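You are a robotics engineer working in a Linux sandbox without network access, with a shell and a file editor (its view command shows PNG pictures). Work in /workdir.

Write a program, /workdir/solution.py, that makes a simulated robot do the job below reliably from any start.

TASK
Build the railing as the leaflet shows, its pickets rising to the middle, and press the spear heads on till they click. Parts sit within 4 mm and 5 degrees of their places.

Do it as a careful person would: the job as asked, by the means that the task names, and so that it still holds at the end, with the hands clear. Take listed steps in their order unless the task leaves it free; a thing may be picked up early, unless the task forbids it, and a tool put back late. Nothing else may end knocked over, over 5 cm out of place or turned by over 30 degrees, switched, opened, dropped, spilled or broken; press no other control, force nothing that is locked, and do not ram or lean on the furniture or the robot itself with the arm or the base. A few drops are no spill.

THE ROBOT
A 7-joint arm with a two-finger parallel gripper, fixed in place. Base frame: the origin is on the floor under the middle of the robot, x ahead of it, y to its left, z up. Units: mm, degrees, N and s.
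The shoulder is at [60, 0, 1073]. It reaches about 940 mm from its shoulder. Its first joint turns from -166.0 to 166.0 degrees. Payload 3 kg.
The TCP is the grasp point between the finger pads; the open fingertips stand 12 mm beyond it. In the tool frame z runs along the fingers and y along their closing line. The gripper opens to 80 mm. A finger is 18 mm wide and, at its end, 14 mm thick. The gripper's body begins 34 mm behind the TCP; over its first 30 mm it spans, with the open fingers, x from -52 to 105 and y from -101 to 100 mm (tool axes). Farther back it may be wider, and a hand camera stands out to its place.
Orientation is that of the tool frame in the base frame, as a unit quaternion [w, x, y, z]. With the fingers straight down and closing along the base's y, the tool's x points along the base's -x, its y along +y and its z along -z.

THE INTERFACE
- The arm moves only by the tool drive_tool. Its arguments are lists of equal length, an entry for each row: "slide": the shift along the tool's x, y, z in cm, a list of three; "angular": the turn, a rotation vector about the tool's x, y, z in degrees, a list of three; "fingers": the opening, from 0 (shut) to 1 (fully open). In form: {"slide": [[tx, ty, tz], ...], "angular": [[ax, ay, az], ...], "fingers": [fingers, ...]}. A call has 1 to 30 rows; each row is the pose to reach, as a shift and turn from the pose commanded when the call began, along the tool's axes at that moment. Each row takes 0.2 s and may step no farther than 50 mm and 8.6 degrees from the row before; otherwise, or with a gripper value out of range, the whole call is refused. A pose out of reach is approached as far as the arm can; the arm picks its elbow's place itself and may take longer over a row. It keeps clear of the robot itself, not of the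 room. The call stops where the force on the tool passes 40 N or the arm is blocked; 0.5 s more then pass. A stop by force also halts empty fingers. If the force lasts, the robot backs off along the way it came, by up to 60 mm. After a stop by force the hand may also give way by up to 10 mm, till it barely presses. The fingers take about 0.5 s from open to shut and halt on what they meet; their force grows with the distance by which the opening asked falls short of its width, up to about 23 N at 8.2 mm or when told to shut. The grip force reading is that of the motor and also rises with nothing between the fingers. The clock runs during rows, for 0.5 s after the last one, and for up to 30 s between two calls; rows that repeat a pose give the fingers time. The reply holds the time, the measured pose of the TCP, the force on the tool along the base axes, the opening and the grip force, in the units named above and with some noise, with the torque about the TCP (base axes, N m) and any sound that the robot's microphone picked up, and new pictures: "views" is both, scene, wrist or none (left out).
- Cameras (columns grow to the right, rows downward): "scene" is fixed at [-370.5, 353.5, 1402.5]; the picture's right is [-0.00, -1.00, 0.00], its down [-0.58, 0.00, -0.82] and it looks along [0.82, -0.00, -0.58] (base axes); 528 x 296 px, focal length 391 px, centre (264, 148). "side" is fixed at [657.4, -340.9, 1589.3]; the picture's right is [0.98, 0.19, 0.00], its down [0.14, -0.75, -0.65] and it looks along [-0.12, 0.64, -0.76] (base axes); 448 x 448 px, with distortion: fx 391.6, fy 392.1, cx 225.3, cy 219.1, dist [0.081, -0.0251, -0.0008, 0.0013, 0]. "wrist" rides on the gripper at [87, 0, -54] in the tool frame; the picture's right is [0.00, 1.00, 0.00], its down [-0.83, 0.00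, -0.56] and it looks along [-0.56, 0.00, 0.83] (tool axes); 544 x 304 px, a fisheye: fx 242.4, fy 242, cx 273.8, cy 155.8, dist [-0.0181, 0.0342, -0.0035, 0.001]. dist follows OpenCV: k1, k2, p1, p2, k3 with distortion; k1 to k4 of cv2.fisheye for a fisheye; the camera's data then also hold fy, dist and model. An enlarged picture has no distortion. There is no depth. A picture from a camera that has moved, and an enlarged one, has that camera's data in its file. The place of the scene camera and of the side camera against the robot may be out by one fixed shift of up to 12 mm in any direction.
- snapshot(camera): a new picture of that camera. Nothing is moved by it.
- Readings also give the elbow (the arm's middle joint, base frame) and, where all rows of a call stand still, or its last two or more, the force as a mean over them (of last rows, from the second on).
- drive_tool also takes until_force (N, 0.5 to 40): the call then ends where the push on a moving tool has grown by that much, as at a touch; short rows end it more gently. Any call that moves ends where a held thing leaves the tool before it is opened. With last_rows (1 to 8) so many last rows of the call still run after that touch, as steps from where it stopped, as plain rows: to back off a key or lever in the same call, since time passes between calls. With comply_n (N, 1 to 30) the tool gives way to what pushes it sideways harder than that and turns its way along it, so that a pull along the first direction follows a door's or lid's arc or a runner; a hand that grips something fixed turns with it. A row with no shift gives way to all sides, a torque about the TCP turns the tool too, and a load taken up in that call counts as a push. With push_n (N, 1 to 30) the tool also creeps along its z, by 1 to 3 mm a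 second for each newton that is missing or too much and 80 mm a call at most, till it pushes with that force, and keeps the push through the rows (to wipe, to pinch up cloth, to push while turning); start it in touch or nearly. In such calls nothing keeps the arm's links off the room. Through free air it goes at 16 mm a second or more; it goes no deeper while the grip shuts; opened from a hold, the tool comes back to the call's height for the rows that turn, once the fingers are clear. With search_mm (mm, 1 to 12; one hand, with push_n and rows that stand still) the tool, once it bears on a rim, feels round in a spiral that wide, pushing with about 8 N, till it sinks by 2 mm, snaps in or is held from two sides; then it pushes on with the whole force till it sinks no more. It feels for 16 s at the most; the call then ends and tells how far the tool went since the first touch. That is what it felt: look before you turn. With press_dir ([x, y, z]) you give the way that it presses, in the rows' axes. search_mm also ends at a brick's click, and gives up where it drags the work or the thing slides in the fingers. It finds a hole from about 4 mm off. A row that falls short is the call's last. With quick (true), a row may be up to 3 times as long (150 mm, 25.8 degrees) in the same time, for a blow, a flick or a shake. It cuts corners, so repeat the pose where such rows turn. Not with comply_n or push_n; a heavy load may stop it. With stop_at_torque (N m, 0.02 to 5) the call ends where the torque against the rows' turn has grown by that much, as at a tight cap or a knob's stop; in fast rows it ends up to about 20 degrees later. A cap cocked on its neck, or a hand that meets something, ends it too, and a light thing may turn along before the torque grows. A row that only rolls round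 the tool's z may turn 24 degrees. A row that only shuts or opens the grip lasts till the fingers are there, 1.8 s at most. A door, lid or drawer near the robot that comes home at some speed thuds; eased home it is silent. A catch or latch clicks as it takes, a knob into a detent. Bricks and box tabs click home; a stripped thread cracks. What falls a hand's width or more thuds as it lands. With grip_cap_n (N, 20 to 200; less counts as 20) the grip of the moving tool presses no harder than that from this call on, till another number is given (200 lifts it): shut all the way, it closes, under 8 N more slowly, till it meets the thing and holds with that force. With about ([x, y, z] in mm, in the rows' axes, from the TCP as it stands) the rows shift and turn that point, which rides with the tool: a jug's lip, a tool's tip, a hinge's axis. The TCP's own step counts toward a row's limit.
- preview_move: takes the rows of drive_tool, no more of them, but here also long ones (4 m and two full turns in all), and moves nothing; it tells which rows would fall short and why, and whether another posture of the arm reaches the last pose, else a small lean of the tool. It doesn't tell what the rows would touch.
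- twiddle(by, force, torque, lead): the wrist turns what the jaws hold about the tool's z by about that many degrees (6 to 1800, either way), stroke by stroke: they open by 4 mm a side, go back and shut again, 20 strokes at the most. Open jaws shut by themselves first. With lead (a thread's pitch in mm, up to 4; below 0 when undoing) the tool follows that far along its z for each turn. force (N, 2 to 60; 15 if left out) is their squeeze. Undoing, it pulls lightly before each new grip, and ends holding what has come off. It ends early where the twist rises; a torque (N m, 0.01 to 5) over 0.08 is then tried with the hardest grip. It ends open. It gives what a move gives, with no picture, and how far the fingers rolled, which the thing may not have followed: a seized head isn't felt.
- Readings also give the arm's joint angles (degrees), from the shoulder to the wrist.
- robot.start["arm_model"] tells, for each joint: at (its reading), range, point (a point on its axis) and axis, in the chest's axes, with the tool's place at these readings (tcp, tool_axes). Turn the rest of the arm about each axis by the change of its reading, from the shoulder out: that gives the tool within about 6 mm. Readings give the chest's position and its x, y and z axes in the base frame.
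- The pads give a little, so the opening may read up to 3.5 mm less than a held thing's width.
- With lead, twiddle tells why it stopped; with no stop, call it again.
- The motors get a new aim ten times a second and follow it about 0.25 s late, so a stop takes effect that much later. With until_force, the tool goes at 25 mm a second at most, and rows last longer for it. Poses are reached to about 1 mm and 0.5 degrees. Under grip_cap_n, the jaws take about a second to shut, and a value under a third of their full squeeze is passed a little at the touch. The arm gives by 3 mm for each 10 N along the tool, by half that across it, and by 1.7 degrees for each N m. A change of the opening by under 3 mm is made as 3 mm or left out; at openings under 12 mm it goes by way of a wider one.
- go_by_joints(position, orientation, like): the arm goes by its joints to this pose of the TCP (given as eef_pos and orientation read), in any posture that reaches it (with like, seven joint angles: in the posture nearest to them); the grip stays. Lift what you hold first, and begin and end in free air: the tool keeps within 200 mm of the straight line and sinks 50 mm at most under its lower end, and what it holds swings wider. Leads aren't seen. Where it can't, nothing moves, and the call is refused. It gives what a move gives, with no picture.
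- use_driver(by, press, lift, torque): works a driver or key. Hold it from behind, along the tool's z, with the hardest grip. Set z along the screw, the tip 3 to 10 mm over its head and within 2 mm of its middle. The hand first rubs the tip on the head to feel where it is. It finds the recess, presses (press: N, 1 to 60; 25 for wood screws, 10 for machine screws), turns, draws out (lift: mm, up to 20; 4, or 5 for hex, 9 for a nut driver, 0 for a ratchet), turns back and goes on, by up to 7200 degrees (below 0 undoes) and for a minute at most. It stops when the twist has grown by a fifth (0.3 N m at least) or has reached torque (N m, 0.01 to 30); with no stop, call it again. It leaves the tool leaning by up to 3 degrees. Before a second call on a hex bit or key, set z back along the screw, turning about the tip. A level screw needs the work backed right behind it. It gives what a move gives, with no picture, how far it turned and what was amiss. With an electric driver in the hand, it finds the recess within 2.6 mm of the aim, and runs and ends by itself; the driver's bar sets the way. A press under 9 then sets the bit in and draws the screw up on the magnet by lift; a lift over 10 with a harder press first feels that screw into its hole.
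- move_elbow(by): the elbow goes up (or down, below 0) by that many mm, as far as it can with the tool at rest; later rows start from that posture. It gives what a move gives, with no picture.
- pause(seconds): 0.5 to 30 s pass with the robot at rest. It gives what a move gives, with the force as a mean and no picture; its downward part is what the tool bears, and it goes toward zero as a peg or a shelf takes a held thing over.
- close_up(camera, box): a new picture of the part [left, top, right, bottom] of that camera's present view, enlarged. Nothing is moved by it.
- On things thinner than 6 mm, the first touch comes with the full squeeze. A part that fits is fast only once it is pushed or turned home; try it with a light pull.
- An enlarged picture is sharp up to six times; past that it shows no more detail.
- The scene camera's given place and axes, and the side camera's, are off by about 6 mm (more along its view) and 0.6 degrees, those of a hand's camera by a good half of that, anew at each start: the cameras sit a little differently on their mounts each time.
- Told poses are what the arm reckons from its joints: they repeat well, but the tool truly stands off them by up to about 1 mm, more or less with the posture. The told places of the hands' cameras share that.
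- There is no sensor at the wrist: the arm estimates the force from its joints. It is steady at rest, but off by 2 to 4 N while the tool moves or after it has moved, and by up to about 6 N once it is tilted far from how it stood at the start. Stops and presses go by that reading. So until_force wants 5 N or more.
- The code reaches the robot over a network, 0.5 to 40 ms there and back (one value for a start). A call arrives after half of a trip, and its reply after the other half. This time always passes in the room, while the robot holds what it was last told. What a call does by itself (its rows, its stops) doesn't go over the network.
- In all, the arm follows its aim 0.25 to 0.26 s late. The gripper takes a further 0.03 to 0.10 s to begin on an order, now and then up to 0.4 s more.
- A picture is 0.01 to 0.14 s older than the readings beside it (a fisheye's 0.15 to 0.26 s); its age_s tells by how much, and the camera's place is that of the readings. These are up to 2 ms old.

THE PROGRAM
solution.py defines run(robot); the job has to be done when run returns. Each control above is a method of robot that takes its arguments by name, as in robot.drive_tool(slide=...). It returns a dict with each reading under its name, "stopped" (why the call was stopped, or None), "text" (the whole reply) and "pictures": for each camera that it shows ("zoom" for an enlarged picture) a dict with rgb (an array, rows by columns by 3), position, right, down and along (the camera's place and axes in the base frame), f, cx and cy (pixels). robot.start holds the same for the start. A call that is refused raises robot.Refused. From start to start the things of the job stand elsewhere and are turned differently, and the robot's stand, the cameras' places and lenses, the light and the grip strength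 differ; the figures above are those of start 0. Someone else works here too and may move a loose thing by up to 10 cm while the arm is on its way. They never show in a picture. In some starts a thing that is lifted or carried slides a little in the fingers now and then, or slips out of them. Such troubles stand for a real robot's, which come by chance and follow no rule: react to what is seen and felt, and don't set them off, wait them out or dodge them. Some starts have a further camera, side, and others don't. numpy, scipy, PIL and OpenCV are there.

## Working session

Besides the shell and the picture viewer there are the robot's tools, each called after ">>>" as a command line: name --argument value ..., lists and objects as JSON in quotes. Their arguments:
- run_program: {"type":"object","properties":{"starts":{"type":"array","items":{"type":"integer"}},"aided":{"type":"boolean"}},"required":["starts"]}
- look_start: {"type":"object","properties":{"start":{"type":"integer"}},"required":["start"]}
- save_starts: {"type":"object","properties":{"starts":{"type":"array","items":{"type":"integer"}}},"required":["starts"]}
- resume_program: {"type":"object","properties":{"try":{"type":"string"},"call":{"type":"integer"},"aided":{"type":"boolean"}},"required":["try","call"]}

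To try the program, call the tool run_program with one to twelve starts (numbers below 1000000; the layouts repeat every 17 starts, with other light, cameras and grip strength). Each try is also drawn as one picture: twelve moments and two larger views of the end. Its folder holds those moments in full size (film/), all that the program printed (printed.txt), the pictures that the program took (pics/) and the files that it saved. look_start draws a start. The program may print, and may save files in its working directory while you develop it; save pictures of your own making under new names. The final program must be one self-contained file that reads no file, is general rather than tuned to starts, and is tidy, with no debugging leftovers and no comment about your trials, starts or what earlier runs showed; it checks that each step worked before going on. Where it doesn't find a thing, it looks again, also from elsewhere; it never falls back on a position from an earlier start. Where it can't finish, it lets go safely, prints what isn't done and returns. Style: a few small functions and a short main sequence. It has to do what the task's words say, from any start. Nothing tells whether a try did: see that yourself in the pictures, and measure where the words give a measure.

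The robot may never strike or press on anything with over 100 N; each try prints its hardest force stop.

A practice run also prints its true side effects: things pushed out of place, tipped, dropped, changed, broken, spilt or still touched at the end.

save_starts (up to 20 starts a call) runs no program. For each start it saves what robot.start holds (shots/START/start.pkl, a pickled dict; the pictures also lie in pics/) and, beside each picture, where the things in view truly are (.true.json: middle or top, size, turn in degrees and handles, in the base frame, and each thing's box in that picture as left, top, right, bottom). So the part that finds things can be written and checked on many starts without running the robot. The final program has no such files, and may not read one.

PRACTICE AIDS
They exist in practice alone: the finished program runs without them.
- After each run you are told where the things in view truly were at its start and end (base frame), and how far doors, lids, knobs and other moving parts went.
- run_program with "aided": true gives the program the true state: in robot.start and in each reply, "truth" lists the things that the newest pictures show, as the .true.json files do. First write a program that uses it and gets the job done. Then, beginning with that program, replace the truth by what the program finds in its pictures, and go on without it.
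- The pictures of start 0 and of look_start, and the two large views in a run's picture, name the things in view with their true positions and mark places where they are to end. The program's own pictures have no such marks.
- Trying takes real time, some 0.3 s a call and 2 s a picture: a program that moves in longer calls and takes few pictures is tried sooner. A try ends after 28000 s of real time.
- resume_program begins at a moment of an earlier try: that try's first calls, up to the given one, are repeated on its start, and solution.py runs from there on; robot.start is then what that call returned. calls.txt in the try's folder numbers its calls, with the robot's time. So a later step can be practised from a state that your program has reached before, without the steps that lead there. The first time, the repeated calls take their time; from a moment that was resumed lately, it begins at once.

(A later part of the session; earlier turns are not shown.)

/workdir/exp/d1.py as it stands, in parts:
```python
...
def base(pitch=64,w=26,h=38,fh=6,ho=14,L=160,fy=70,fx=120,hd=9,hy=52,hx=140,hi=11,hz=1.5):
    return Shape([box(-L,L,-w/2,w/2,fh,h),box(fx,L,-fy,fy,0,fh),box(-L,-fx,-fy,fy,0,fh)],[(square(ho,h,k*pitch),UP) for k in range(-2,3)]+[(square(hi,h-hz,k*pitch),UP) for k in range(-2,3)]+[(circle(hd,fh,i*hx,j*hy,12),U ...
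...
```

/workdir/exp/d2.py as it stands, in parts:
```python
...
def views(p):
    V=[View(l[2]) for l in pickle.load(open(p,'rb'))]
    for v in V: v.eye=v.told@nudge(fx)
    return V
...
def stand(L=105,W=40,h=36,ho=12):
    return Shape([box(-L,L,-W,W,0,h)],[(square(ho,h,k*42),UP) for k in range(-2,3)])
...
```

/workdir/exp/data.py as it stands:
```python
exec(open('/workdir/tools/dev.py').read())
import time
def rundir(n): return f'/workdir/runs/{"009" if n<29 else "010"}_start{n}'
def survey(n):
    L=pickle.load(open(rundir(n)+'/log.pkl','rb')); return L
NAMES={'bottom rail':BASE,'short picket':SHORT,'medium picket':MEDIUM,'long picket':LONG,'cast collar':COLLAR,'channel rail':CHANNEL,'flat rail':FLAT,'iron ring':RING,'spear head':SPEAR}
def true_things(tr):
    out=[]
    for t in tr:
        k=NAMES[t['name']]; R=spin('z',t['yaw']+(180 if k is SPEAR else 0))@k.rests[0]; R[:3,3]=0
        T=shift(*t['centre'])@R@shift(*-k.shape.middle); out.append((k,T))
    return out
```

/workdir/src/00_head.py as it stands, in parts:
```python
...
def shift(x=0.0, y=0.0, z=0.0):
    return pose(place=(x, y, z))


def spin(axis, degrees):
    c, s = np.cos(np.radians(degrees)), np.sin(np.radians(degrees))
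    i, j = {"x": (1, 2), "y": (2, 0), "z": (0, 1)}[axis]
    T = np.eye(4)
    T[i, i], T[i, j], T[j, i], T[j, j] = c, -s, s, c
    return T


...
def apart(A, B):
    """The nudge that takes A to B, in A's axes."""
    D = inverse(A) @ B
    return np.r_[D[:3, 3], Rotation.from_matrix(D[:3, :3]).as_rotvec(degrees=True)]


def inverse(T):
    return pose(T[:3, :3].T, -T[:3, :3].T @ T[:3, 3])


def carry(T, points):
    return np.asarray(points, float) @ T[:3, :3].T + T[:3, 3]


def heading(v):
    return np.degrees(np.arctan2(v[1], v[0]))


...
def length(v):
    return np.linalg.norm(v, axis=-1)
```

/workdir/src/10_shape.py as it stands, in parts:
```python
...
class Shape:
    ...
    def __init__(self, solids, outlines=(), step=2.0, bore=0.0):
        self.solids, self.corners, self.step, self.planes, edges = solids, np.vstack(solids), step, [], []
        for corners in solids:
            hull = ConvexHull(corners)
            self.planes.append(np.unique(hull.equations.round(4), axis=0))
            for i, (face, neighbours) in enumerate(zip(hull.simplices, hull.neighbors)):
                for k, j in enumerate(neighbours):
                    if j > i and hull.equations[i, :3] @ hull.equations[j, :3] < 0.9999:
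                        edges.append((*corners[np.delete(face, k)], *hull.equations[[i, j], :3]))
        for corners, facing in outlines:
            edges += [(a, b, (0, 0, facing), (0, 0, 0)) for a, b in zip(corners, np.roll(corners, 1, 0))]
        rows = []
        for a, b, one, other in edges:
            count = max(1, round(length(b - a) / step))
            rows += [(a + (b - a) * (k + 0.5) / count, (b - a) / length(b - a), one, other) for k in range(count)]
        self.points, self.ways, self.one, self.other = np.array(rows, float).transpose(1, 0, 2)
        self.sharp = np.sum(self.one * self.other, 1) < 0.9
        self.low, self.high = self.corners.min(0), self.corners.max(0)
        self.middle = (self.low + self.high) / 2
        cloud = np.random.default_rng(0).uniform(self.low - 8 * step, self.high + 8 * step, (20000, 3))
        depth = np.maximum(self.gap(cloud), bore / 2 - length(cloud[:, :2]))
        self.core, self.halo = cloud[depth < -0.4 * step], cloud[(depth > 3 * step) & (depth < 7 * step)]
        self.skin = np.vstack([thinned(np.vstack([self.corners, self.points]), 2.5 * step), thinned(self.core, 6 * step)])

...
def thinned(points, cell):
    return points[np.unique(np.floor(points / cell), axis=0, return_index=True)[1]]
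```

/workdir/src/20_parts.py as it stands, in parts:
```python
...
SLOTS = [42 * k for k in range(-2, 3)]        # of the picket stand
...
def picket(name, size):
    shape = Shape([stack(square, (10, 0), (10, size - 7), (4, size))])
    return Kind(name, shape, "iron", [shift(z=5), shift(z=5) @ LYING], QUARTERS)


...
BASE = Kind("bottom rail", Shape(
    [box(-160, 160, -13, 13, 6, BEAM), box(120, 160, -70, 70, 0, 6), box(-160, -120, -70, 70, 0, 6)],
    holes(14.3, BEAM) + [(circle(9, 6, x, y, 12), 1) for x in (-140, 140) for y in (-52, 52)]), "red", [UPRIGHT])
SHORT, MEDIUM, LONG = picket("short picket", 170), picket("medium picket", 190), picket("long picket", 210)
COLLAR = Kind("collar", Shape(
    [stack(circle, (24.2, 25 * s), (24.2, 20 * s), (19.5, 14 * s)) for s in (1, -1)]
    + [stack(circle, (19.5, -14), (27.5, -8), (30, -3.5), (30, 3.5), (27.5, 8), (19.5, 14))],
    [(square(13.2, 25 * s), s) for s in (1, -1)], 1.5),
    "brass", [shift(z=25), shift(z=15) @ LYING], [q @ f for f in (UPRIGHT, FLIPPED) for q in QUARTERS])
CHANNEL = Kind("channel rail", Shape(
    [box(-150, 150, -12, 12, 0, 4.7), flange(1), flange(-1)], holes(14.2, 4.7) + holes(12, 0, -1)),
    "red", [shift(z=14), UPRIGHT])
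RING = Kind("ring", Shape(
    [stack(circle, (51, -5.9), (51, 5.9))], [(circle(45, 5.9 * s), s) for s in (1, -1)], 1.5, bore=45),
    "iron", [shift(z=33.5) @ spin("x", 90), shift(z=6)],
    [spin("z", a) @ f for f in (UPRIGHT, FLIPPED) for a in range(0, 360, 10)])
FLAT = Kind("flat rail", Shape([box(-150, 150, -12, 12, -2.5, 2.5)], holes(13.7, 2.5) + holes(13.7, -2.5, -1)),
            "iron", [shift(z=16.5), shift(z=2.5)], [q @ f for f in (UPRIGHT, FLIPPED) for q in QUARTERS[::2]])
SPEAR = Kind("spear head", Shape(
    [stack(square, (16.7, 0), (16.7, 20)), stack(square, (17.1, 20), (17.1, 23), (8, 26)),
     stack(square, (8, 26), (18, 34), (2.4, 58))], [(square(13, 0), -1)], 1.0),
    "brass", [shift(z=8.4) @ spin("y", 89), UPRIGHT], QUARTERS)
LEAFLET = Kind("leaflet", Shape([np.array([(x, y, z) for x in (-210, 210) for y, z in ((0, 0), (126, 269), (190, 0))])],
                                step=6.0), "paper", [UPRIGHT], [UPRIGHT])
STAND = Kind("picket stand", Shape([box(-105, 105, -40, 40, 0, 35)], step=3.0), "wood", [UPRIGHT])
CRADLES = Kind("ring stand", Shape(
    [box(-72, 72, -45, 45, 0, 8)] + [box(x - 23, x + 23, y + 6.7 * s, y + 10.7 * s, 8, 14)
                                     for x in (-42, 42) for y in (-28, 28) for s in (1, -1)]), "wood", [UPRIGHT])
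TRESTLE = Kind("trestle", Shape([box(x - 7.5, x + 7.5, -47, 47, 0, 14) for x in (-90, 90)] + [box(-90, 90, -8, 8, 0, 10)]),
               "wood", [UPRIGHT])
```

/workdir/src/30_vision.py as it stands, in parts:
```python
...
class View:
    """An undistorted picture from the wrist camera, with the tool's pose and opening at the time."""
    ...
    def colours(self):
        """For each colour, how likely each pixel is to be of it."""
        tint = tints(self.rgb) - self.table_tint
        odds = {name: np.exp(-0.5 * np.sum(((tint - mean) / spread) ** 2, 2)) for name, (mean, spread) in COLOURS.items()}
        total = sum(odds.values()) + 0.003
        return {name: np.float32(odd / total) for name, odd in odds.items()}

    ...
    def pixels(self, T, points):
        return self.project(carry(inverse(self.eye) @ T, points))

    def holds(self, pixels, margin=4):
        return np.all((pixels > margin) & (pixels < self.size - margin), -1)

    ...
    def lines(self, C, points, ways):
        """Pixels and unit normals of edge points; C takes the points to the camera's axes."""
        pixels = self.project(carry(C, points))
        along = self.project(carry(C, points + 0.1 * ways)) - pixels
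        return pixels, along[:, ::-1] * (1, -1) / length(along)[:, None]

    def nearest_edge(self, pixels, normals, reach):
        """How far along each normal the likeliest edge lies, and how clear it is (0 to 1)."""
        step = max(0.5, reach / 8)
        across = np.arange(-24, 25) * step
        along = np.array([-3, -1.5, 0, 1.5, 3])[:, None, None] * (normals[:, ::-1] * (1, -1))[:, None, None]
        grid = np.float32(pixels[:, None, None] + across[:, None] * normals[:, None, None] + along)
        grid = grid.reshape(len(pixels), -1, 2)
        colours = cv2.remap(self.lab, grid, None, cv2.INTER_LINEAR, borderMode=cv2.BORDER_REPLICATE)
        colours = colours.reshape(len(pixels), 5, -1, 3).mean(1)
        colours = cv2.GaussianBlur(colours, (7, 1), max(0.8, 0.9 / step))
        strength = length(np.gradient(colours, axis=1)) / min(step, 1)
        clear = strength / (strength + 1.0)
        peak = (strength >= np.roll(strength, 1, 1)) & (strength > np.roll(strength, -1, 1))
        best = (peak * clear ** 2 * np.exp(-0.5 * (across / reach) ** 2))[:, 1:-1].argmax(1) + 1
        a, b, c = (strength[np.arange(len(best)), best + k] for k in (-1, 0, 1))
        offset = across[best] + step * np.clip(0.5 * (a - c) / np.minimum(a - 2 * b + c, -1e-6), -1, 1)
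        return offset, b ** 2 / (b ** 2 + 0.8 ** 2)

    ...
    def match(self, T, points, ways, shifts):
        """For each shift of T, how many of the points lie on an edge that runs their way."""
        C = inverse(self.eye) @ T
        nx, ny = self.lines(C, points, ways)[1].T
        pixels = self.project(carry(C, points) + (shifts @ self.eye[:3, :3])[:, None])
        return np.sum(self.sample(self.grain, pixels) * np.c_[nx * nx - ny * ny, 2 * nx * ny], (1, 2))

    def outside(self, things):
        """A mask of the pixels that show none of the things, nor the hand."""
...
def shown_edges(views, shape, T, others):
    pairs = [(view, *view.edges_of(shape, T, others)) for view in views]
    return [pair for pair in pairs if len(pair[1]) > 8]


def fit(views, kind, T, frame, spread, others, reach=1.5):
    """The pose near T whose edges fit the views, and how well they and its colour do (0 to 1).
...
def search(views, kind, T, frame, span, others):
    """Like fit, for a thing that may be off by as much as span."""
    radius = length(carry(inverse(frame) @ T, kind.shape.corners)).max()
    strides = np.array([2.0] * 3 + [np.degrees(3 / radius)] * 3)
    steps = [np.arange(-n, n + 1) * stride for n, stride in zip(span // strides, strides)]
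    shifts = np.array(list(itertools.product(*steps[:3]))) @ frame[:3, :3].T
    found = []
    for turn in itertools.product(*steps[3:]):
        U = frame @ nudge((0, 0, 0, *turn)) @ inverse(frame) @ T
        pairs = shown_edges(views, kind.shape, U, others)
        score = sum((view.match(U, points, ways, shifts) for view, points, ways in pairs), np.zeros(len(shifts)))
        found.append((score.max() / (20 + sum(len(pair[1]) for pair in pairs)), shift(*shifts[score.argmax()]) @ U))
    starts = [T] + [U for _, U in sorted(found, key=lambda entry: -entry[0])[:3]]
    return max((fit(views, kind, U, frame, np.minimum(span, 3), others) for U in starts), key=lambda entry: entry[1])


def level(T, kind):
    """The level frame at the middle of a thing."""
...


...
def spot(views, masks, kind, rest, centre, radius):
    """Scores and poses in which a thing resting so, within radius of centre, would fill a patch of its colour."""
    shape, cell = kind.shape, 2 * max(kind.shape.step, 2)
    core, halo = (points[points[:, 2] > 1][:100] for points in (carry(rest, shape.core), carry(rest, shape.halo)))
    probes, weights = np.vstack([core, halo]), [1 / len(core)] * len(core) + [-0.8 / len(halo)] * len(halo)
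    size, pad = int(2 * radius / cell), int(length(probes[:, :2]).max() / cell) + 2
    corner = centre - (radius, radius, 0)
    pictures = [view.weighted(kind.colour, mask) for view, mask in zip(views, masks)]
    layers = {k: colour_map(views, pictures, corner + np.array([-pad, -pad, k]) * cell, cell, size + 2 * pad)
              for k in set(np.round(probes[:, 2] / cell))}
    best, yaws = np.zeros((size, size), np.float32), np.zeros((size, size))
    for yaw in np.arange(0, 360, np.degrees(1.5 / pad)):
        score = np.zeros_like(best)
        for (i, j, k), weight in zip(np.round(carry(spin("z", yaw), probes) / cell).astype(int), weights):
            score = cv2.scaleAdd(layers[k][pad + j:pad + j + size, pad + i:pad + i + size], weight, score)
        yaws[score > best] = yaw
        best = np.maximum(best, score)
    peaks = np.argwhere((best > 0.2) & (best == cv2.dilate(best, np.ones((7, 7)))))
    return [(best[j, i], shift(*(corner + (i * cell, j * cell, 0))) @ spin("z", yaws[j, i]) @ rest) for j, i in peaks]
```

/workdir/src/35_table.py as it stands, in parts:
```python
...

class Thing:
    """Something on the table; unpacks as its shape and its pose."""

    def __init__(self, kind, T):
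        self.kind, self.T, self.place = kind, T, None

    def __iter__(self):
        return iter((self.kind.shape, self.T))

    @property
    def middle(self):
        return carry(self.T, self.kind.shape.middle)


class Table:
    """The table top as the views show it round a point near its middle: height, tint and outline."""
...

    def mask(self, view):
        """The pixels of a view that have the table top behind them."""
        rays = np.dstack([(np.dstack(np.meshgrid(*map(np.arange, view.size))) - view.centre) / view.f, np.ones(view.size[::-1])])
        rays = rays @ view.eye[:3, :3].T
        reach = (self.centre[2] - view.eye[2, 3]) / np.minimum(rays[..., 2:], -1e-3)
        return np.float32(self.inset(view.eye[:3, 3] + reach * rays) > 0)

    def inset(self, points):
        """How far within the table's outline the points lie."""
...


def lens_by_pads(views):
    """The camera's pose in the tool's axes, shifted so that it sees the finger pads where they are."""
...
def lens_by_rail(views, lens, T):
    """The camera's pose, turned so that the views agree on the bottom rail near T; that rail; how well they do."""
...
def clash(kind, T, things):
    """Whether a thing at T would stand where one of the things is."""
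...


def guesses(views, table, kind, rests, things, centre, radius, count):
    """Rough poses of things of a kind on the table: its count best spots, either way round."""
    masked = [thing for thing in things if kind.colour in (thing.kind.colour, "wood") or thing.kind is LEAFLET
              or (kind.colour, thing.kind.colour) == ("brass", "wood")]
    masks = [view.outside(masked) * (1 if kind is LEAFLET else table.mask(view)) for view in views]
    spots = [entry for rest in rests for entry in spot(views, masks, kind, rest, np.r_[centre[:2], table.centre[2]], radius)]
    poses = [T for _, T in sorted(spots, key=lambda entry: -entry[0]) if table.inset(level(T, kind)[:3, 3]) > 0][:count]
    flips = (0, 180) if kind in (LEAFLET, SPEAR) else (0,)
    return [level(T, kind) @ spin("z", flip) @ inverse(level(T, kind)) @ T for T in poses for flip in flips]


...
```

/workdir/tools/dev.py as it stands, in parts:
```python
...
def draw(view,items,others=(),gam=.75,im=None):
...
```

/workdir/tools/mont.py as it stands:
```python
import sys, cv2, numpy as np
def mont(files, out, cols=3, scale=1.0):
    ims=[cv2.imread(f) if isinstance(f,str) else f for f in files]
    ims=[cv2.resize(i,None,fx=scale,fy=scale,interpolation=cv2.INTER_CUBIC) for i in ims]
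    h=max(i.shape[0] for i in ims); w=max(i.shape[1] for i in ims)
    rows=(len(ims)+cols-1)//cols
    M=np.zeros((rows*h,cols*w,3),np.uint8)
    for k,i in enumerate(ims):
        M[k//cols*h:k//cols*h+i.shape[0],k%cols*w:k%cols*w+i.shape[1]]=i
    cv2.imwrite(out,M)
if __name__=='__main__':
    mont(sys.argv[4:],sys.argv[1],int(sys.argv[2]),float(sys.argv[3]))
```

```bash
cd /workdir && python - <<'EOF'
s=open('/workdir/src/35_table.py').read()
s=s[:s.index('def guesses(')]+'''def guesses(views, table, kind, rests, things, centre, radius):
    """Rough poses, best first, of things of a kind that rest on the table round centre."""
    masked = [thing for thing in things if kind.colour in (thing.kind.colour, "wood") or thing.kind is LEAFLET
              or (kind.colour, thing.kind.colour) == ("brass", "wood")]
    masks = [view.outside(masked) * (1 if kind is LEAFLET else table.mask(view)) for view in views]
    spots = [entry for rest in rests for entry in spot(views, masks, kind, rest, np.r_[centre[:2], table.centre[2]], radius)]
    return [T for _, T in sorted(spots, key=lambda entry: -entry[0]) if table.inset(level(T, kind)[:3, 3]) > 0]


def measure(views, kind, T, things, play):
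    """The pose of a thing that rests within play of T, and how well it fits."""
    seeing = [view for view in views if view.holds(view.pixels(T, kind.shape.middle), -50)]
    turn = 45 if kind is COLLAR else min(15.0, np.degrees(1.5 * play / length(kind.shape.high - kind.shape.middle)))
    return search(seeing, kind, T, level(T, kind), np.array([play, play, 0.3, 0.1, 0.1, turn]), things)


def find(views, table, kind, rests, things, centre, radius, count):
    """Up to count things of a kind that rest on the table round centre, apart from the things."""
    fits, tried, solid = [], 0, [thing for thing in things if thing.kind.colour != "wood"]
    for T in guesses(views, table, kind, rests, things, centre, radius):
        sure = [(kind.shape, U) for U, support in fits if support > 0.5 and count > 1]
        if tried < count + 2 and not clash(kind, T, solid + sure):
            tried += 1
            for flip in (0, 180) if kind in (LEAFLET, SPEAR) else (0,):
                U = level(T, kind) @ spin("z", flip) @ inverse(level(T, kind)) @ T
                fits.append(measure(views, kind, U, things, 3 * kind.shape.step + 1))
    found = []
    for T, support in sorted(fits, key=lambda entry: -entry[1]):
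        if support > SEEN and len(found) < count and not clash(kind, T, solid + found):
            found.append(Thing(kind, T))
    log('find', kind.name, len(found), np.array([support for _, support in fits]))  #DEV
    return found


def pickets_in(stand, views, things):
    """The pickets in the slots of their stand, each with the length whose tip the views show."""
    found = []
    for x in SLOTS:
        T = stand.T @ shift(x, 0, 5)
        T, support = fit(views, SHORT, T, T, (2, 2, 0.3, 0.5, 0.5, 1), things, 3)
        marks = np.array([tip_shown(views, kind, T, things) for kind in PICKETS])
        log('slot', support, marks)  #DEV
        if support > SEEN and not clash(SHORT, T, [thing for thing in things if thing is not stand]):
            found.append(Thing(PICKETS[np.cumsum(marks - 0.55 * marks.max()).argmax()], T))
    return found


def tip_shown(views, kind, T, things):
    """How well the views show the last 19 mm of a picket."""
    score, count = 0.0, 10
    for view, points, ways in shown_edges(views, kind.shape, T, things):
        tip = points[:, 2] > kind.shape.high[2] - 19
        score, count = score + view.match(T, points[tip], ways[tip], np.zeros((1, 3)))[0], count + tip.sum()
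    return score / count


def take_stock(views, table, things, centre, radius, fallen):
    """Adds to the things those that are missing and that the views show; if fallen, also in other rests."""
    for kind, count in STOCK.items():
        if kind is PICKETS[0]:
            things += [found for stand in things if stand.kind is STAND for found in pickets_in(stand, views, things)]
        missing = count - sum(thing.kind is kind for thing in things)
        rests = kind.rests[kind in PICKETS:None if fallen else 1]
        if missing > 0 and rests:
            things += find(views, table, kind, rests, things, centre, radius, missing)


def first_sight(views, pad_views, near):
    """The camera's true pose in the hand, the table and the bottom rail, or None without that rail."""
    lens = lens_by_pads(pad_views)
    for view in views:
        view.eye = view.tool @ lens
    table = Table(views, near)
    fits = [lens_by_rail(views, lens, T) for T in guesses(views, table, BASE, BASE.rests, [], table.centre, 500)[:4]]
    log('rail', np.array([entry[2] for entry in fits]))  #DEV
    lens, T, support = max(fits, key=lambda entry: entry[2], default=(lens, None, 0))
    if support < 0.5:
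        return None
    for view in views:
        view.eye = view.tool @ lens
    table.centre[2] = T[2, 3]
    return lens, table, Thing(BASE, T)


'''
s=s.replace('class Thing:','''SEEN = 0.3        # a fit better than this is taken for the thing
STOCK = {LEAFLET: 1, STAND: 1, SHORT: 2, MEDIUM: 2, LONG: 1, CHANNEL: 1, FLAT: 1, RING: 4, CRADLES: 1, TRESTLE: 1,
         COLLAR: 3, SPEAR: 5}


class Thing:''')
open('/workdir/src/35_table.py','w').write(s)
s=open('/workdir/src/20_parts.py').read()
s=s.replace('SHORT, MEDIUM, LONG = picket(','PICKETS = SHORT, MEDIUM, LONG = picket(')
open('/workdir/src/20_parts.py','w').write(s)
EOF
cat >> tools/dev.py <<'EOF'
def load_views(run,idx=None):
    out=[];f=open(run+'/pics.pkl','rb')
    while True:
        try: p,op,lens,tint,clock=pickle.load(f)
        except EOFError: break
        if idx is None or len(out) in idx:
            p['rgb']=cv2.imdecode(p['rgb'],1); v=View(p,op,lens,tint); v.clock=clock
        else: v=None
        out.append(v)
    return out
KINDS={k.name:k for k in [BASE,*STOCK]}
EOF
cat > exp/s5.py <<'EOF'
exec(open('/workdir/exp/data.py').read())
LINES=[]
def log(*a): LINES.append(a)
def err(t,truth):
    c=[u for u in truth if u.kind is t.kind]
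    u=min(c,key=lambda u:length(u.middle-t.middle))
    return length(u.middle-t.middle),min(length(apart(u.T@S,t.T)[3:]) for S in t.kind.turns)
def truth_of(n):
    th={}
    for l in survey(17+n%17):
        for k,U in true_things(l[3]): th[(k.name,tuple(U[:3,3].round()))]=Thing(k,U)
    return list(th.values())
def sight(n):
    V=load_views(glob.glob(f'/workdir/runs/01[23]_start{n}')[0]); views=V[:9]
    az=heading(views[2].tool[:3,3]-[60,0,0]); near=np.array([60+560*np.cos(np.radians(az)),560*np.sin(np.radians(az)),743.])
    return views,*first_sight(views,V[9:11],near)
if __name__=='__main__':
  for n in eval(sys.argv[1]):
    t0=time.time(); LINES.clear(); views,lens,tb,base=sight(n); truth=truth_of(n); things=[base]; t1=time.time()
    take_stock(views,tb,things,tb.centre,650,False)
    line=f'{n} z{base.T[2,3]:.1f} base {err(base,truth)[0]:.1f} {np.sort(LINES[0][1])[::-1][:2]}'
    for l in LINES[1:]:
        if l[0]=='slot': line+=f' {100*l[1]:.0f}:'+','.join(f'{100*x:.0f}' for x in l[2])
        else:
            c=STOCK[KINDS[l[1]]]; s=np.r_[np.sort(l[3])[::-1],np.zeros(6)]; line+=f' |{l[1][:2]}{l[1][-1]}{"" if l[2]==c else "!!%d"%l[2]} {100*s[c-1]:.0f}/{100*s[c]:.0f}'
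    bad=[(t.kind.name,*np.round(err(t,truth)).tolist()) for t in things if t.kind.colour not in('wood','paper') and t.kind is not SPEAR and (err(t,truth)[0]>3 or err(t,truth)[1]>10)]
    print(line,bad,round(t1-t0),round(time.time()-t1),flush=True)
    ims=[draw(v,[tuple(t) for t in things],things) for v in views]; mont(ims,f'/workdir/tmp/inv{n%17}.png',3,.8)
    pickle.dump(([(t.kind.name,t.T) for t in things],tb.T,tb.half,tb.centre),open(f'/workdir/tmp/inv{n%17}.pkl','wb'))
EOF
rm tmp/inv*; export OMP_NUM_THREADS=1 OPENBLAS_NUM_THREADS=1; (python exp/s5.py "range(34,42)" > tmp/o1.txt 2>&1 &) ; python exp/s5.py "range(42,51)" > tmp/o2.txt 2>&1; cat tmp/o1.txt tmp/o2.txt
```

```text
Still running in the background as job /tmp/bash_jobs.1000/7c84dd2added (pid 3459).
```

```bash
cd /workdir; cat tmp/o1.txt tmp/o2.txt; pgrep -fa s5.py
```

```text
34 z739.7 base 1.0 [0.83 0.48] |let 43/34 |pid 84/38 81:26,30,1 68:29,-4,-8 65:21,30,4 68:29,2,3 59:14,20,23 |chl 62/61 |fll 82/72 |rig 77/32 |rid 30/29 |tre 73/32 |cor 70/28 |spd 63/44 [] 14 110
35 z740.0 base 1.2 [0.87 0.5 ] |let 69/53 |pid 90/27 76:27,32,12 76:32,11,-1 63:26,24,-3 75:32,4,1 70:27,33,32 |chl 64/57 |fll 81/66 |rig 83/19 |rid 42/34 |tre 61/34 |cor 81/36 |spd 54/51 [] 15 101
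36 z738.4 base 1.7 [0.81 0.45] |let 47/38 |pid 90/30 86:26,32,-2 81:27,1,8 77:24,36,11 79:28,6,1 79:19,29,36 |chl 63/63 |fll 79/57 |rig 80/45 |rid 46/43 |tre 65/30 |cor 82/31 |spd 71/52 [] 11 104
37 z739.3 base 1.6 [0.81 0.42] |let 38/32 |pid 86/28 76:23,22,-6 68:29,5,1 69:29,34,10 69:27,14,13 67:26,33,31 |chl 52/46 |fll 70/57 |rig 75/35 |rid 67/44 |tre 56/31 |cor 72/26 |spd 67/47 [] 11 105
38 z739.3 base 1.4 [0.82 0.54] |let 40/38 |pid 88/25 73:27,32,3 84:35,5,1 72:26,29,5 77:30,8,6 70:28,36,31 |chl 61/45 |fll 87/71 |rig 77/46 |rid 42/30 |tre 66/29 |cor 80/30 |spd 65/54 [] 11 98
39 z739.0 base 1.5 [0.87 0.56] |let 79/65 |pid 91/32 74:23,24,5 73:30,6,6 68:27,24,6 70:29,7,6 73:24,24,29 |chl 64/63 |fll 78/65 |rig 80/0 |rid 43/29 |tre 67/28 |cor 81/30 |spd 69/44 [] 12 99
40 z740.5 base 1.2 [0.78 0.4 ] |let 31/30 |pid 92/27 79:29,32,6 75:36,3,-3 73:30,30,5 76:29,4,-2 74:33,35,28 |chl 61/51 |fll 81/64 |rig 76/46 |rid 79/52 |tre 68/33 |cor 77/33 |spd 45/45 [] 9 90
42 z739.7 base 1.8 [0.85 0.45] |let 43/41 |pid 92/38 70:26,26,9 81:24,10,11 77:24,29,6 81:33,4,5 77:34,25,17 |chl 67/61 |fll 86/73 |rig 77/33 |rid 45/34 |tre 63/32 |cor 82/34 |spd 72/47 [('medium picket', 83.0, 0.0)] 15 113
43 z739.7 base 1.0 [0.83 0.49] |let 38/33 |pid 91/33 72:23,23,2 73:24,6,2 68:24,26,4 72:29,16,-1 72:32,34,32 |chl 61/57 |fll 82/62 |rig 77/23 |rid 73/47 |tre 69/43 |cor 74/29 |spd 63/43 [('medium picket', 40.0, 0.0), ('channel rail', 19.0, 0.0)] 12 95
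44 z739.5 base 0.7 [0.87 0.54] |let 48/43 |pid 90/35 82:30,33,-2 86:30,1,-3 79:23,27,5 88:29,5,-3 70:31,37,34 |chl 68/65 |fll 87/67 |rig 75/51 |rid 42/30 |tre 60/13 |cor 84/28 |spd 73/48 [] 11 101
45 z739.6 base 1.4 [0.83 0.47] |let 43/42 |pid 91/23 83:29,34,9 74:31,6,10 66:27,38,1 75:23,-2,-1 76:26,31,32 |chl 63/55 |fll 85/68 |rig 76/54 |rid 45/42 |tre 70/27 |cor 83/36 |spd 72/49 [('collar', 1.0, 10.0)] 10 110
46 z739.2 base 0.8 [0.85 0.35] |let 34/33 |pid 91/32 86:26,29,2 76:33,6,11 72:27,30,5 76:29,-1,-2 77:28,29,32 |chl 59/57 |fll 84/71 |rig 80/51 |rid 53/42 |tre 64/26 |cor 77/33 |spd 70/47 [] 12 110
47 z739.4 base 2.1 [0.84 0.41] |let 39/37 |pid 90/24 82:23,29,2 83:33,6,3 80:25,32,3 81:30,2,-5 76:29,31,22 |chl 69/53 |fll 89/75 |rig 80/44 |rid 52/33 |tre 65/45 |cor 84/27 |spd 55/54 [] 9 90
48 z740.0 base 2.5 [0.78 0.38] |let 31/30 |pid 83/26 70:24,28,31 76:34,6,11 65:14,28,4 73:36,4,2 78:32,39,14 |chl 56/53 |fll 78/62 |rig 76/42 |rid 36/34 |tre 69/33 |cor 74/25 |spd 67/49 [('collar', 3.0, 1.0), ('collar', 4.0, 1.0)] 9 92
```

View /workdir/tmp/inv6.png

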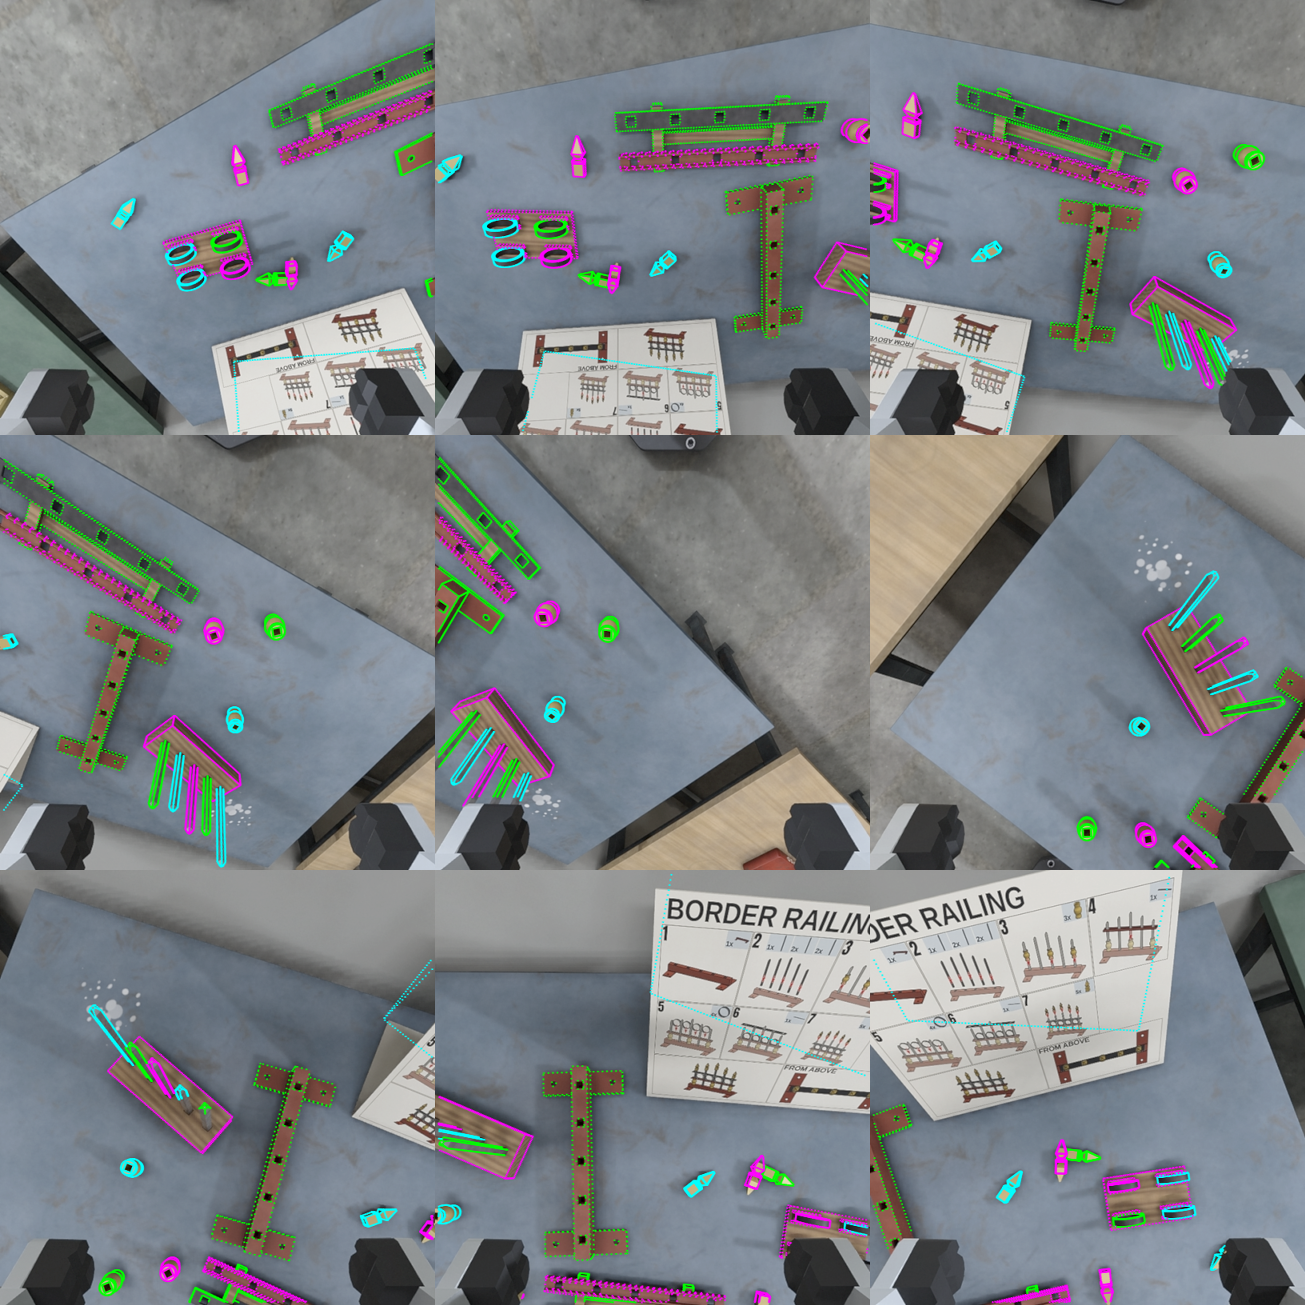

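```bash
cd /workdir && pkill -f s5.py; python - <<'EOF'
s=open('/workdir/src/10_shape.py').read()
old=s[s.index('        rows = []'):s.index('        self.sharp')]
new='''        rows, dense = [], []
        for a, b, one, other in edges:
            count = max(1, round(min(length(b - a) / step, 3 * np.sqrt(length(b - a) / step))))
            rows += [(a + (b - a) * (k + 0.5) / count, (b - a) / length(b - a), one, other) for k in range(count)]
            dense.append(np.linspace(a, b, 2 + int(length(b - a) / step)))
        self.points, self.ways, self.one, self.other = np.array(rows, float).transpose(1, 0, 2)
'''
s=s.replace(old,new).replace("thinned(np.vstack([self.corners, self.points]), 2.5 * step)","thinned(np.vstack([self.corners, *dense]), 2.5 * step)")
open('/workdir/src/10_shape.py','w').write(s)
s=open('/workdir/src/30_vision.py').read()
s=s.replace("points[points[:, 2] > 1][:100]","points[abs(points[:, 2] - 23) < 22][:100]")
s=s.replace("    strides = np.array([2.0] * 3 + [np.degrees(3 / radius)] * 3)\n","    strides = max(2.0, kind.shape.step) * np.repeat([1, np.degrees(1.5 / radius)], 3)\n")
open('/workdir/src/30_vision.py','w').write(s)
s=open('/workdir/src/35_table.py').read()
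s=s.replace("view.outside(masked) * (1 if kind is LEAFLET else table.mask(view))","view.outside(masked) * table.mask(view)")
old=s[s.index('def pickets_in'):s.index('def tip_shown')]
new='''def pickets_in(stand, views, things):
    """The missing pickets that are in their stand, with the lengths that go best with the tips shown."""
    missing = [kind for kind in PICKETS for _ in range(STOCK[kind] - sum(thing.kind is kind for thing in things))]
    slots = [stand.T @ shift(x, 0, 5) for x in SLOTS]
    fits = [fit(views, SHORT, T, T, (2, 2, 0.3, 0.5, 0.5, 1), things, 3) for T in slots
            if not clash(SHORT, T, [thing for thing in things if thing is not stand])]
    poses = [T for T, support in sorted(fits, key=lambda entry: -entry[1]) if support > SEEN][:len(missing)]
    marks = [np.cumsum([tip_shown(views, kind, T, things) - 0.5 for kind in PICKETS]) for T in poses]
    log('slots', np.array([support for _, support in fits]), np.array(marks))  #DEV
    kinds = max(itertools.permutations(missing, len(poses)),
                key=lambda kinds: sum(mark[PICKETS.index(kind)] for mark, kind in zip(marks, kinds)))
    return [Thing(kind, T) for kind, T in zip(kinds, poses)]


'''
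s=s.replace(old,new)
old=s[s.index('def tip_shown'):s.index('def take_stock')]
new='''def tip_shown(views, kind, T, things):
    """The share of the edges of a picket's last 19 mm that the views show."""
    shown, count = 0.0, 3
    for view, points, ways in shown_edges(views, kind.shape, T, things):
        tip = points[:, 2] > kind.shape.high[2] - 19
        if tip.any():
            miss, clear = view.nearest_edge(*view.lines(inverse(view.eye) @ T, points[tip], ways[tip]), 1.5)
            shown, count = shown + clear @ (abs(miss) < 1.5), count + tip.sum()
    return shown / count


'''
s=s.replace(old,new)
s=s.replace("np.degrees(1.5 * play /","np.degrees(2 * play /")
open('/workdir/src/35_table.py','w').write(s)
s=open('/workdir/exp/s5.py').read()
s=s.replace("""if l[0]=='slot': line+=f' {100*l[1]:.0f}:'+','.join(f'{100*x:.0f}' for x in l[2])""","""if l[0]=='slots': line+=' '+' '.join(','.join(f'{100*x:.0f}' for x in np.diff(m)) for m in l[2][np.argsort(l[2][:,2])])""")
open('/workdir/exp/s5.py','w').write(s)
EOF
export OMP_NUM_THREADS=1 OPENBLAS_NUM_THREADS=1; python -m cProfile -s tottime exp/s5.py "[40]" | head -28 | cut -c1-220
```

```text
40 z740.3 base 1.3 [0.75 0.34] |let 67/59 |pid 92/37 -29,-37 -33,-24 37,-32 38,-21 3,35 |chl 60/47 |fll 83/50 |rig 76/19 |rid 64/42 |tre 63/37 |cor 78/32 |spd 47/46 [] 11 81
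         5981710 function calls (5947792 primitive calls) in 95.627 seconds

   Ordered by: internal time

   ncalls  tottime  percall  cumtime  percall filename:lineno(function)
   238400   13.993    0.000   13.993    0.000 {scaleAdd}
     7189   12.719    0.002   28.662    0.004 30_vision.py:77(nearest_edge)
   361615    9.587    0.000    9.587    0.000 {method 'reduce' of 'numpy.ufunc' objects}
     7189    6.806    0.001    6.806    0.001 {remap}
   243325    4.810    0.000    4.956    0.000 00_head.py:52(carry)
    16284    4.522    0.000    6.806    0.000 10_shape.py:51(hides)
     1142    3.654    0.003    3.654    0.003 {warpPerspective}
     5563    3.092    0.001   16.942    0.003 30_vision.py:130(unhidden)
    77420    2.877    0.000    2.877    0.000 30_vision.py:40(project)
       10    2.550    0.255   20.622    2.062 30_vision.py:223(spot)
       90    2.131    0.024    6.274    0.070 35_table.py:45(mask)
   171197    1.997    0.000    4.050    0.000 00_head.py:48(inverse)
      351    1.731    0.005   36.255    0.103 30_vision.py:141(settle)
     7200    1.475    0.000    1.935    0.000 _function_base_impl.py:994(gradient)
     7239    1.208    0.000    1.208    0.000 {GaussianBlur}
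     4522    1.169    0.000   18.537    0.004 30_vision.py:60(edges_of)
   187192    1.052    0.000    1.451    0.000 _twodim_base_impl.py:176(eye)
     2948    0.867    0.000    1.538    0.001 30_vision.py:50(sample)
    15420    0.846    0.000    2.347    0.000 _methods.py:117(_mean)
   183659    0.821    0.000    2.223    0.000 00_head.py:19(pose)
        9    0.799    0.089    1.342    0.149 30_vision.py:26(colours)
    50765    0.771    0.000    0.771    0.000 _methods.py:98(_clip)
```

```bash
cd /workdir && python - <<'EOF'
s=open('/workdir/src/30_vision.py').read()
s=s.replace("""        step = max(0.5, reach / 8)
        across = np.arange(-24, 25) * step
        along = np.array([-3, -1.5, 0, 1.5, 3])""","""        step = max(0.5, reach / 6)
        across = np.arange(-16, 17) * step
        along = np.array([-2, 0, 2])""")
s=s.replace("colours = colours.reshape(len(pixels), 5, -1, 3).mean(1)","colours = sum(np.split(colours, 3, axis=1)) / 3")
s=s.replace("for yaw in np.arange(0, 360, np.degrees(1.5 / pad)):","for yaw in np.arange(0, 180, np.degrees(1.5 / pad)):")
s=s.replace("key=lambda entry: -entry[0])[:3]]\n    return max(","key=lambda entry: -entry[0])[:2]]\n    return max(")
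s=s.replace("core, halo = (points[abs(points[:, 2] - 23) < 22][:100] for points in (carry(rest, shape.core), carry(rest, shape.halo)))","rest = shift(*-carry(rest, shape.middle)[:2]) @ rest\n    core, halo = (points[abs(points[:, 2] - 23) < 22][:100] for points in (carry(rest, shape.core), carry(rest, shape.halo)))")
open('/workdir/src/30_vision.py','w').write(s)
s=open('/workdir/src/35_table.py').read()
s=s.replace("    def mask(self, view):","    @cache\n    def mask(self, view):")
s=s.replace("3 * kind.shape.step + 1))","max(6.0, 3 * kind.shape.step)))")
s=s.replace("for flip in (0, 180) if kind in (LEAFLET, SPEAR) else (0,):","for flip in (0, 180) if kind in (LEAFLET, SPEAR, *PICKETS) else (0,):")
open('/workdir/src/35_table.py','w').write(s)
EOF
export OMP_NUM_THREADS=1 OPENBLAS_NUM_THREADS=1; nohup python exp/s5.py "range(34,51)" > tmp/o1.txt 2>&1 &
sleep 1; echo started
```

```text
started
```

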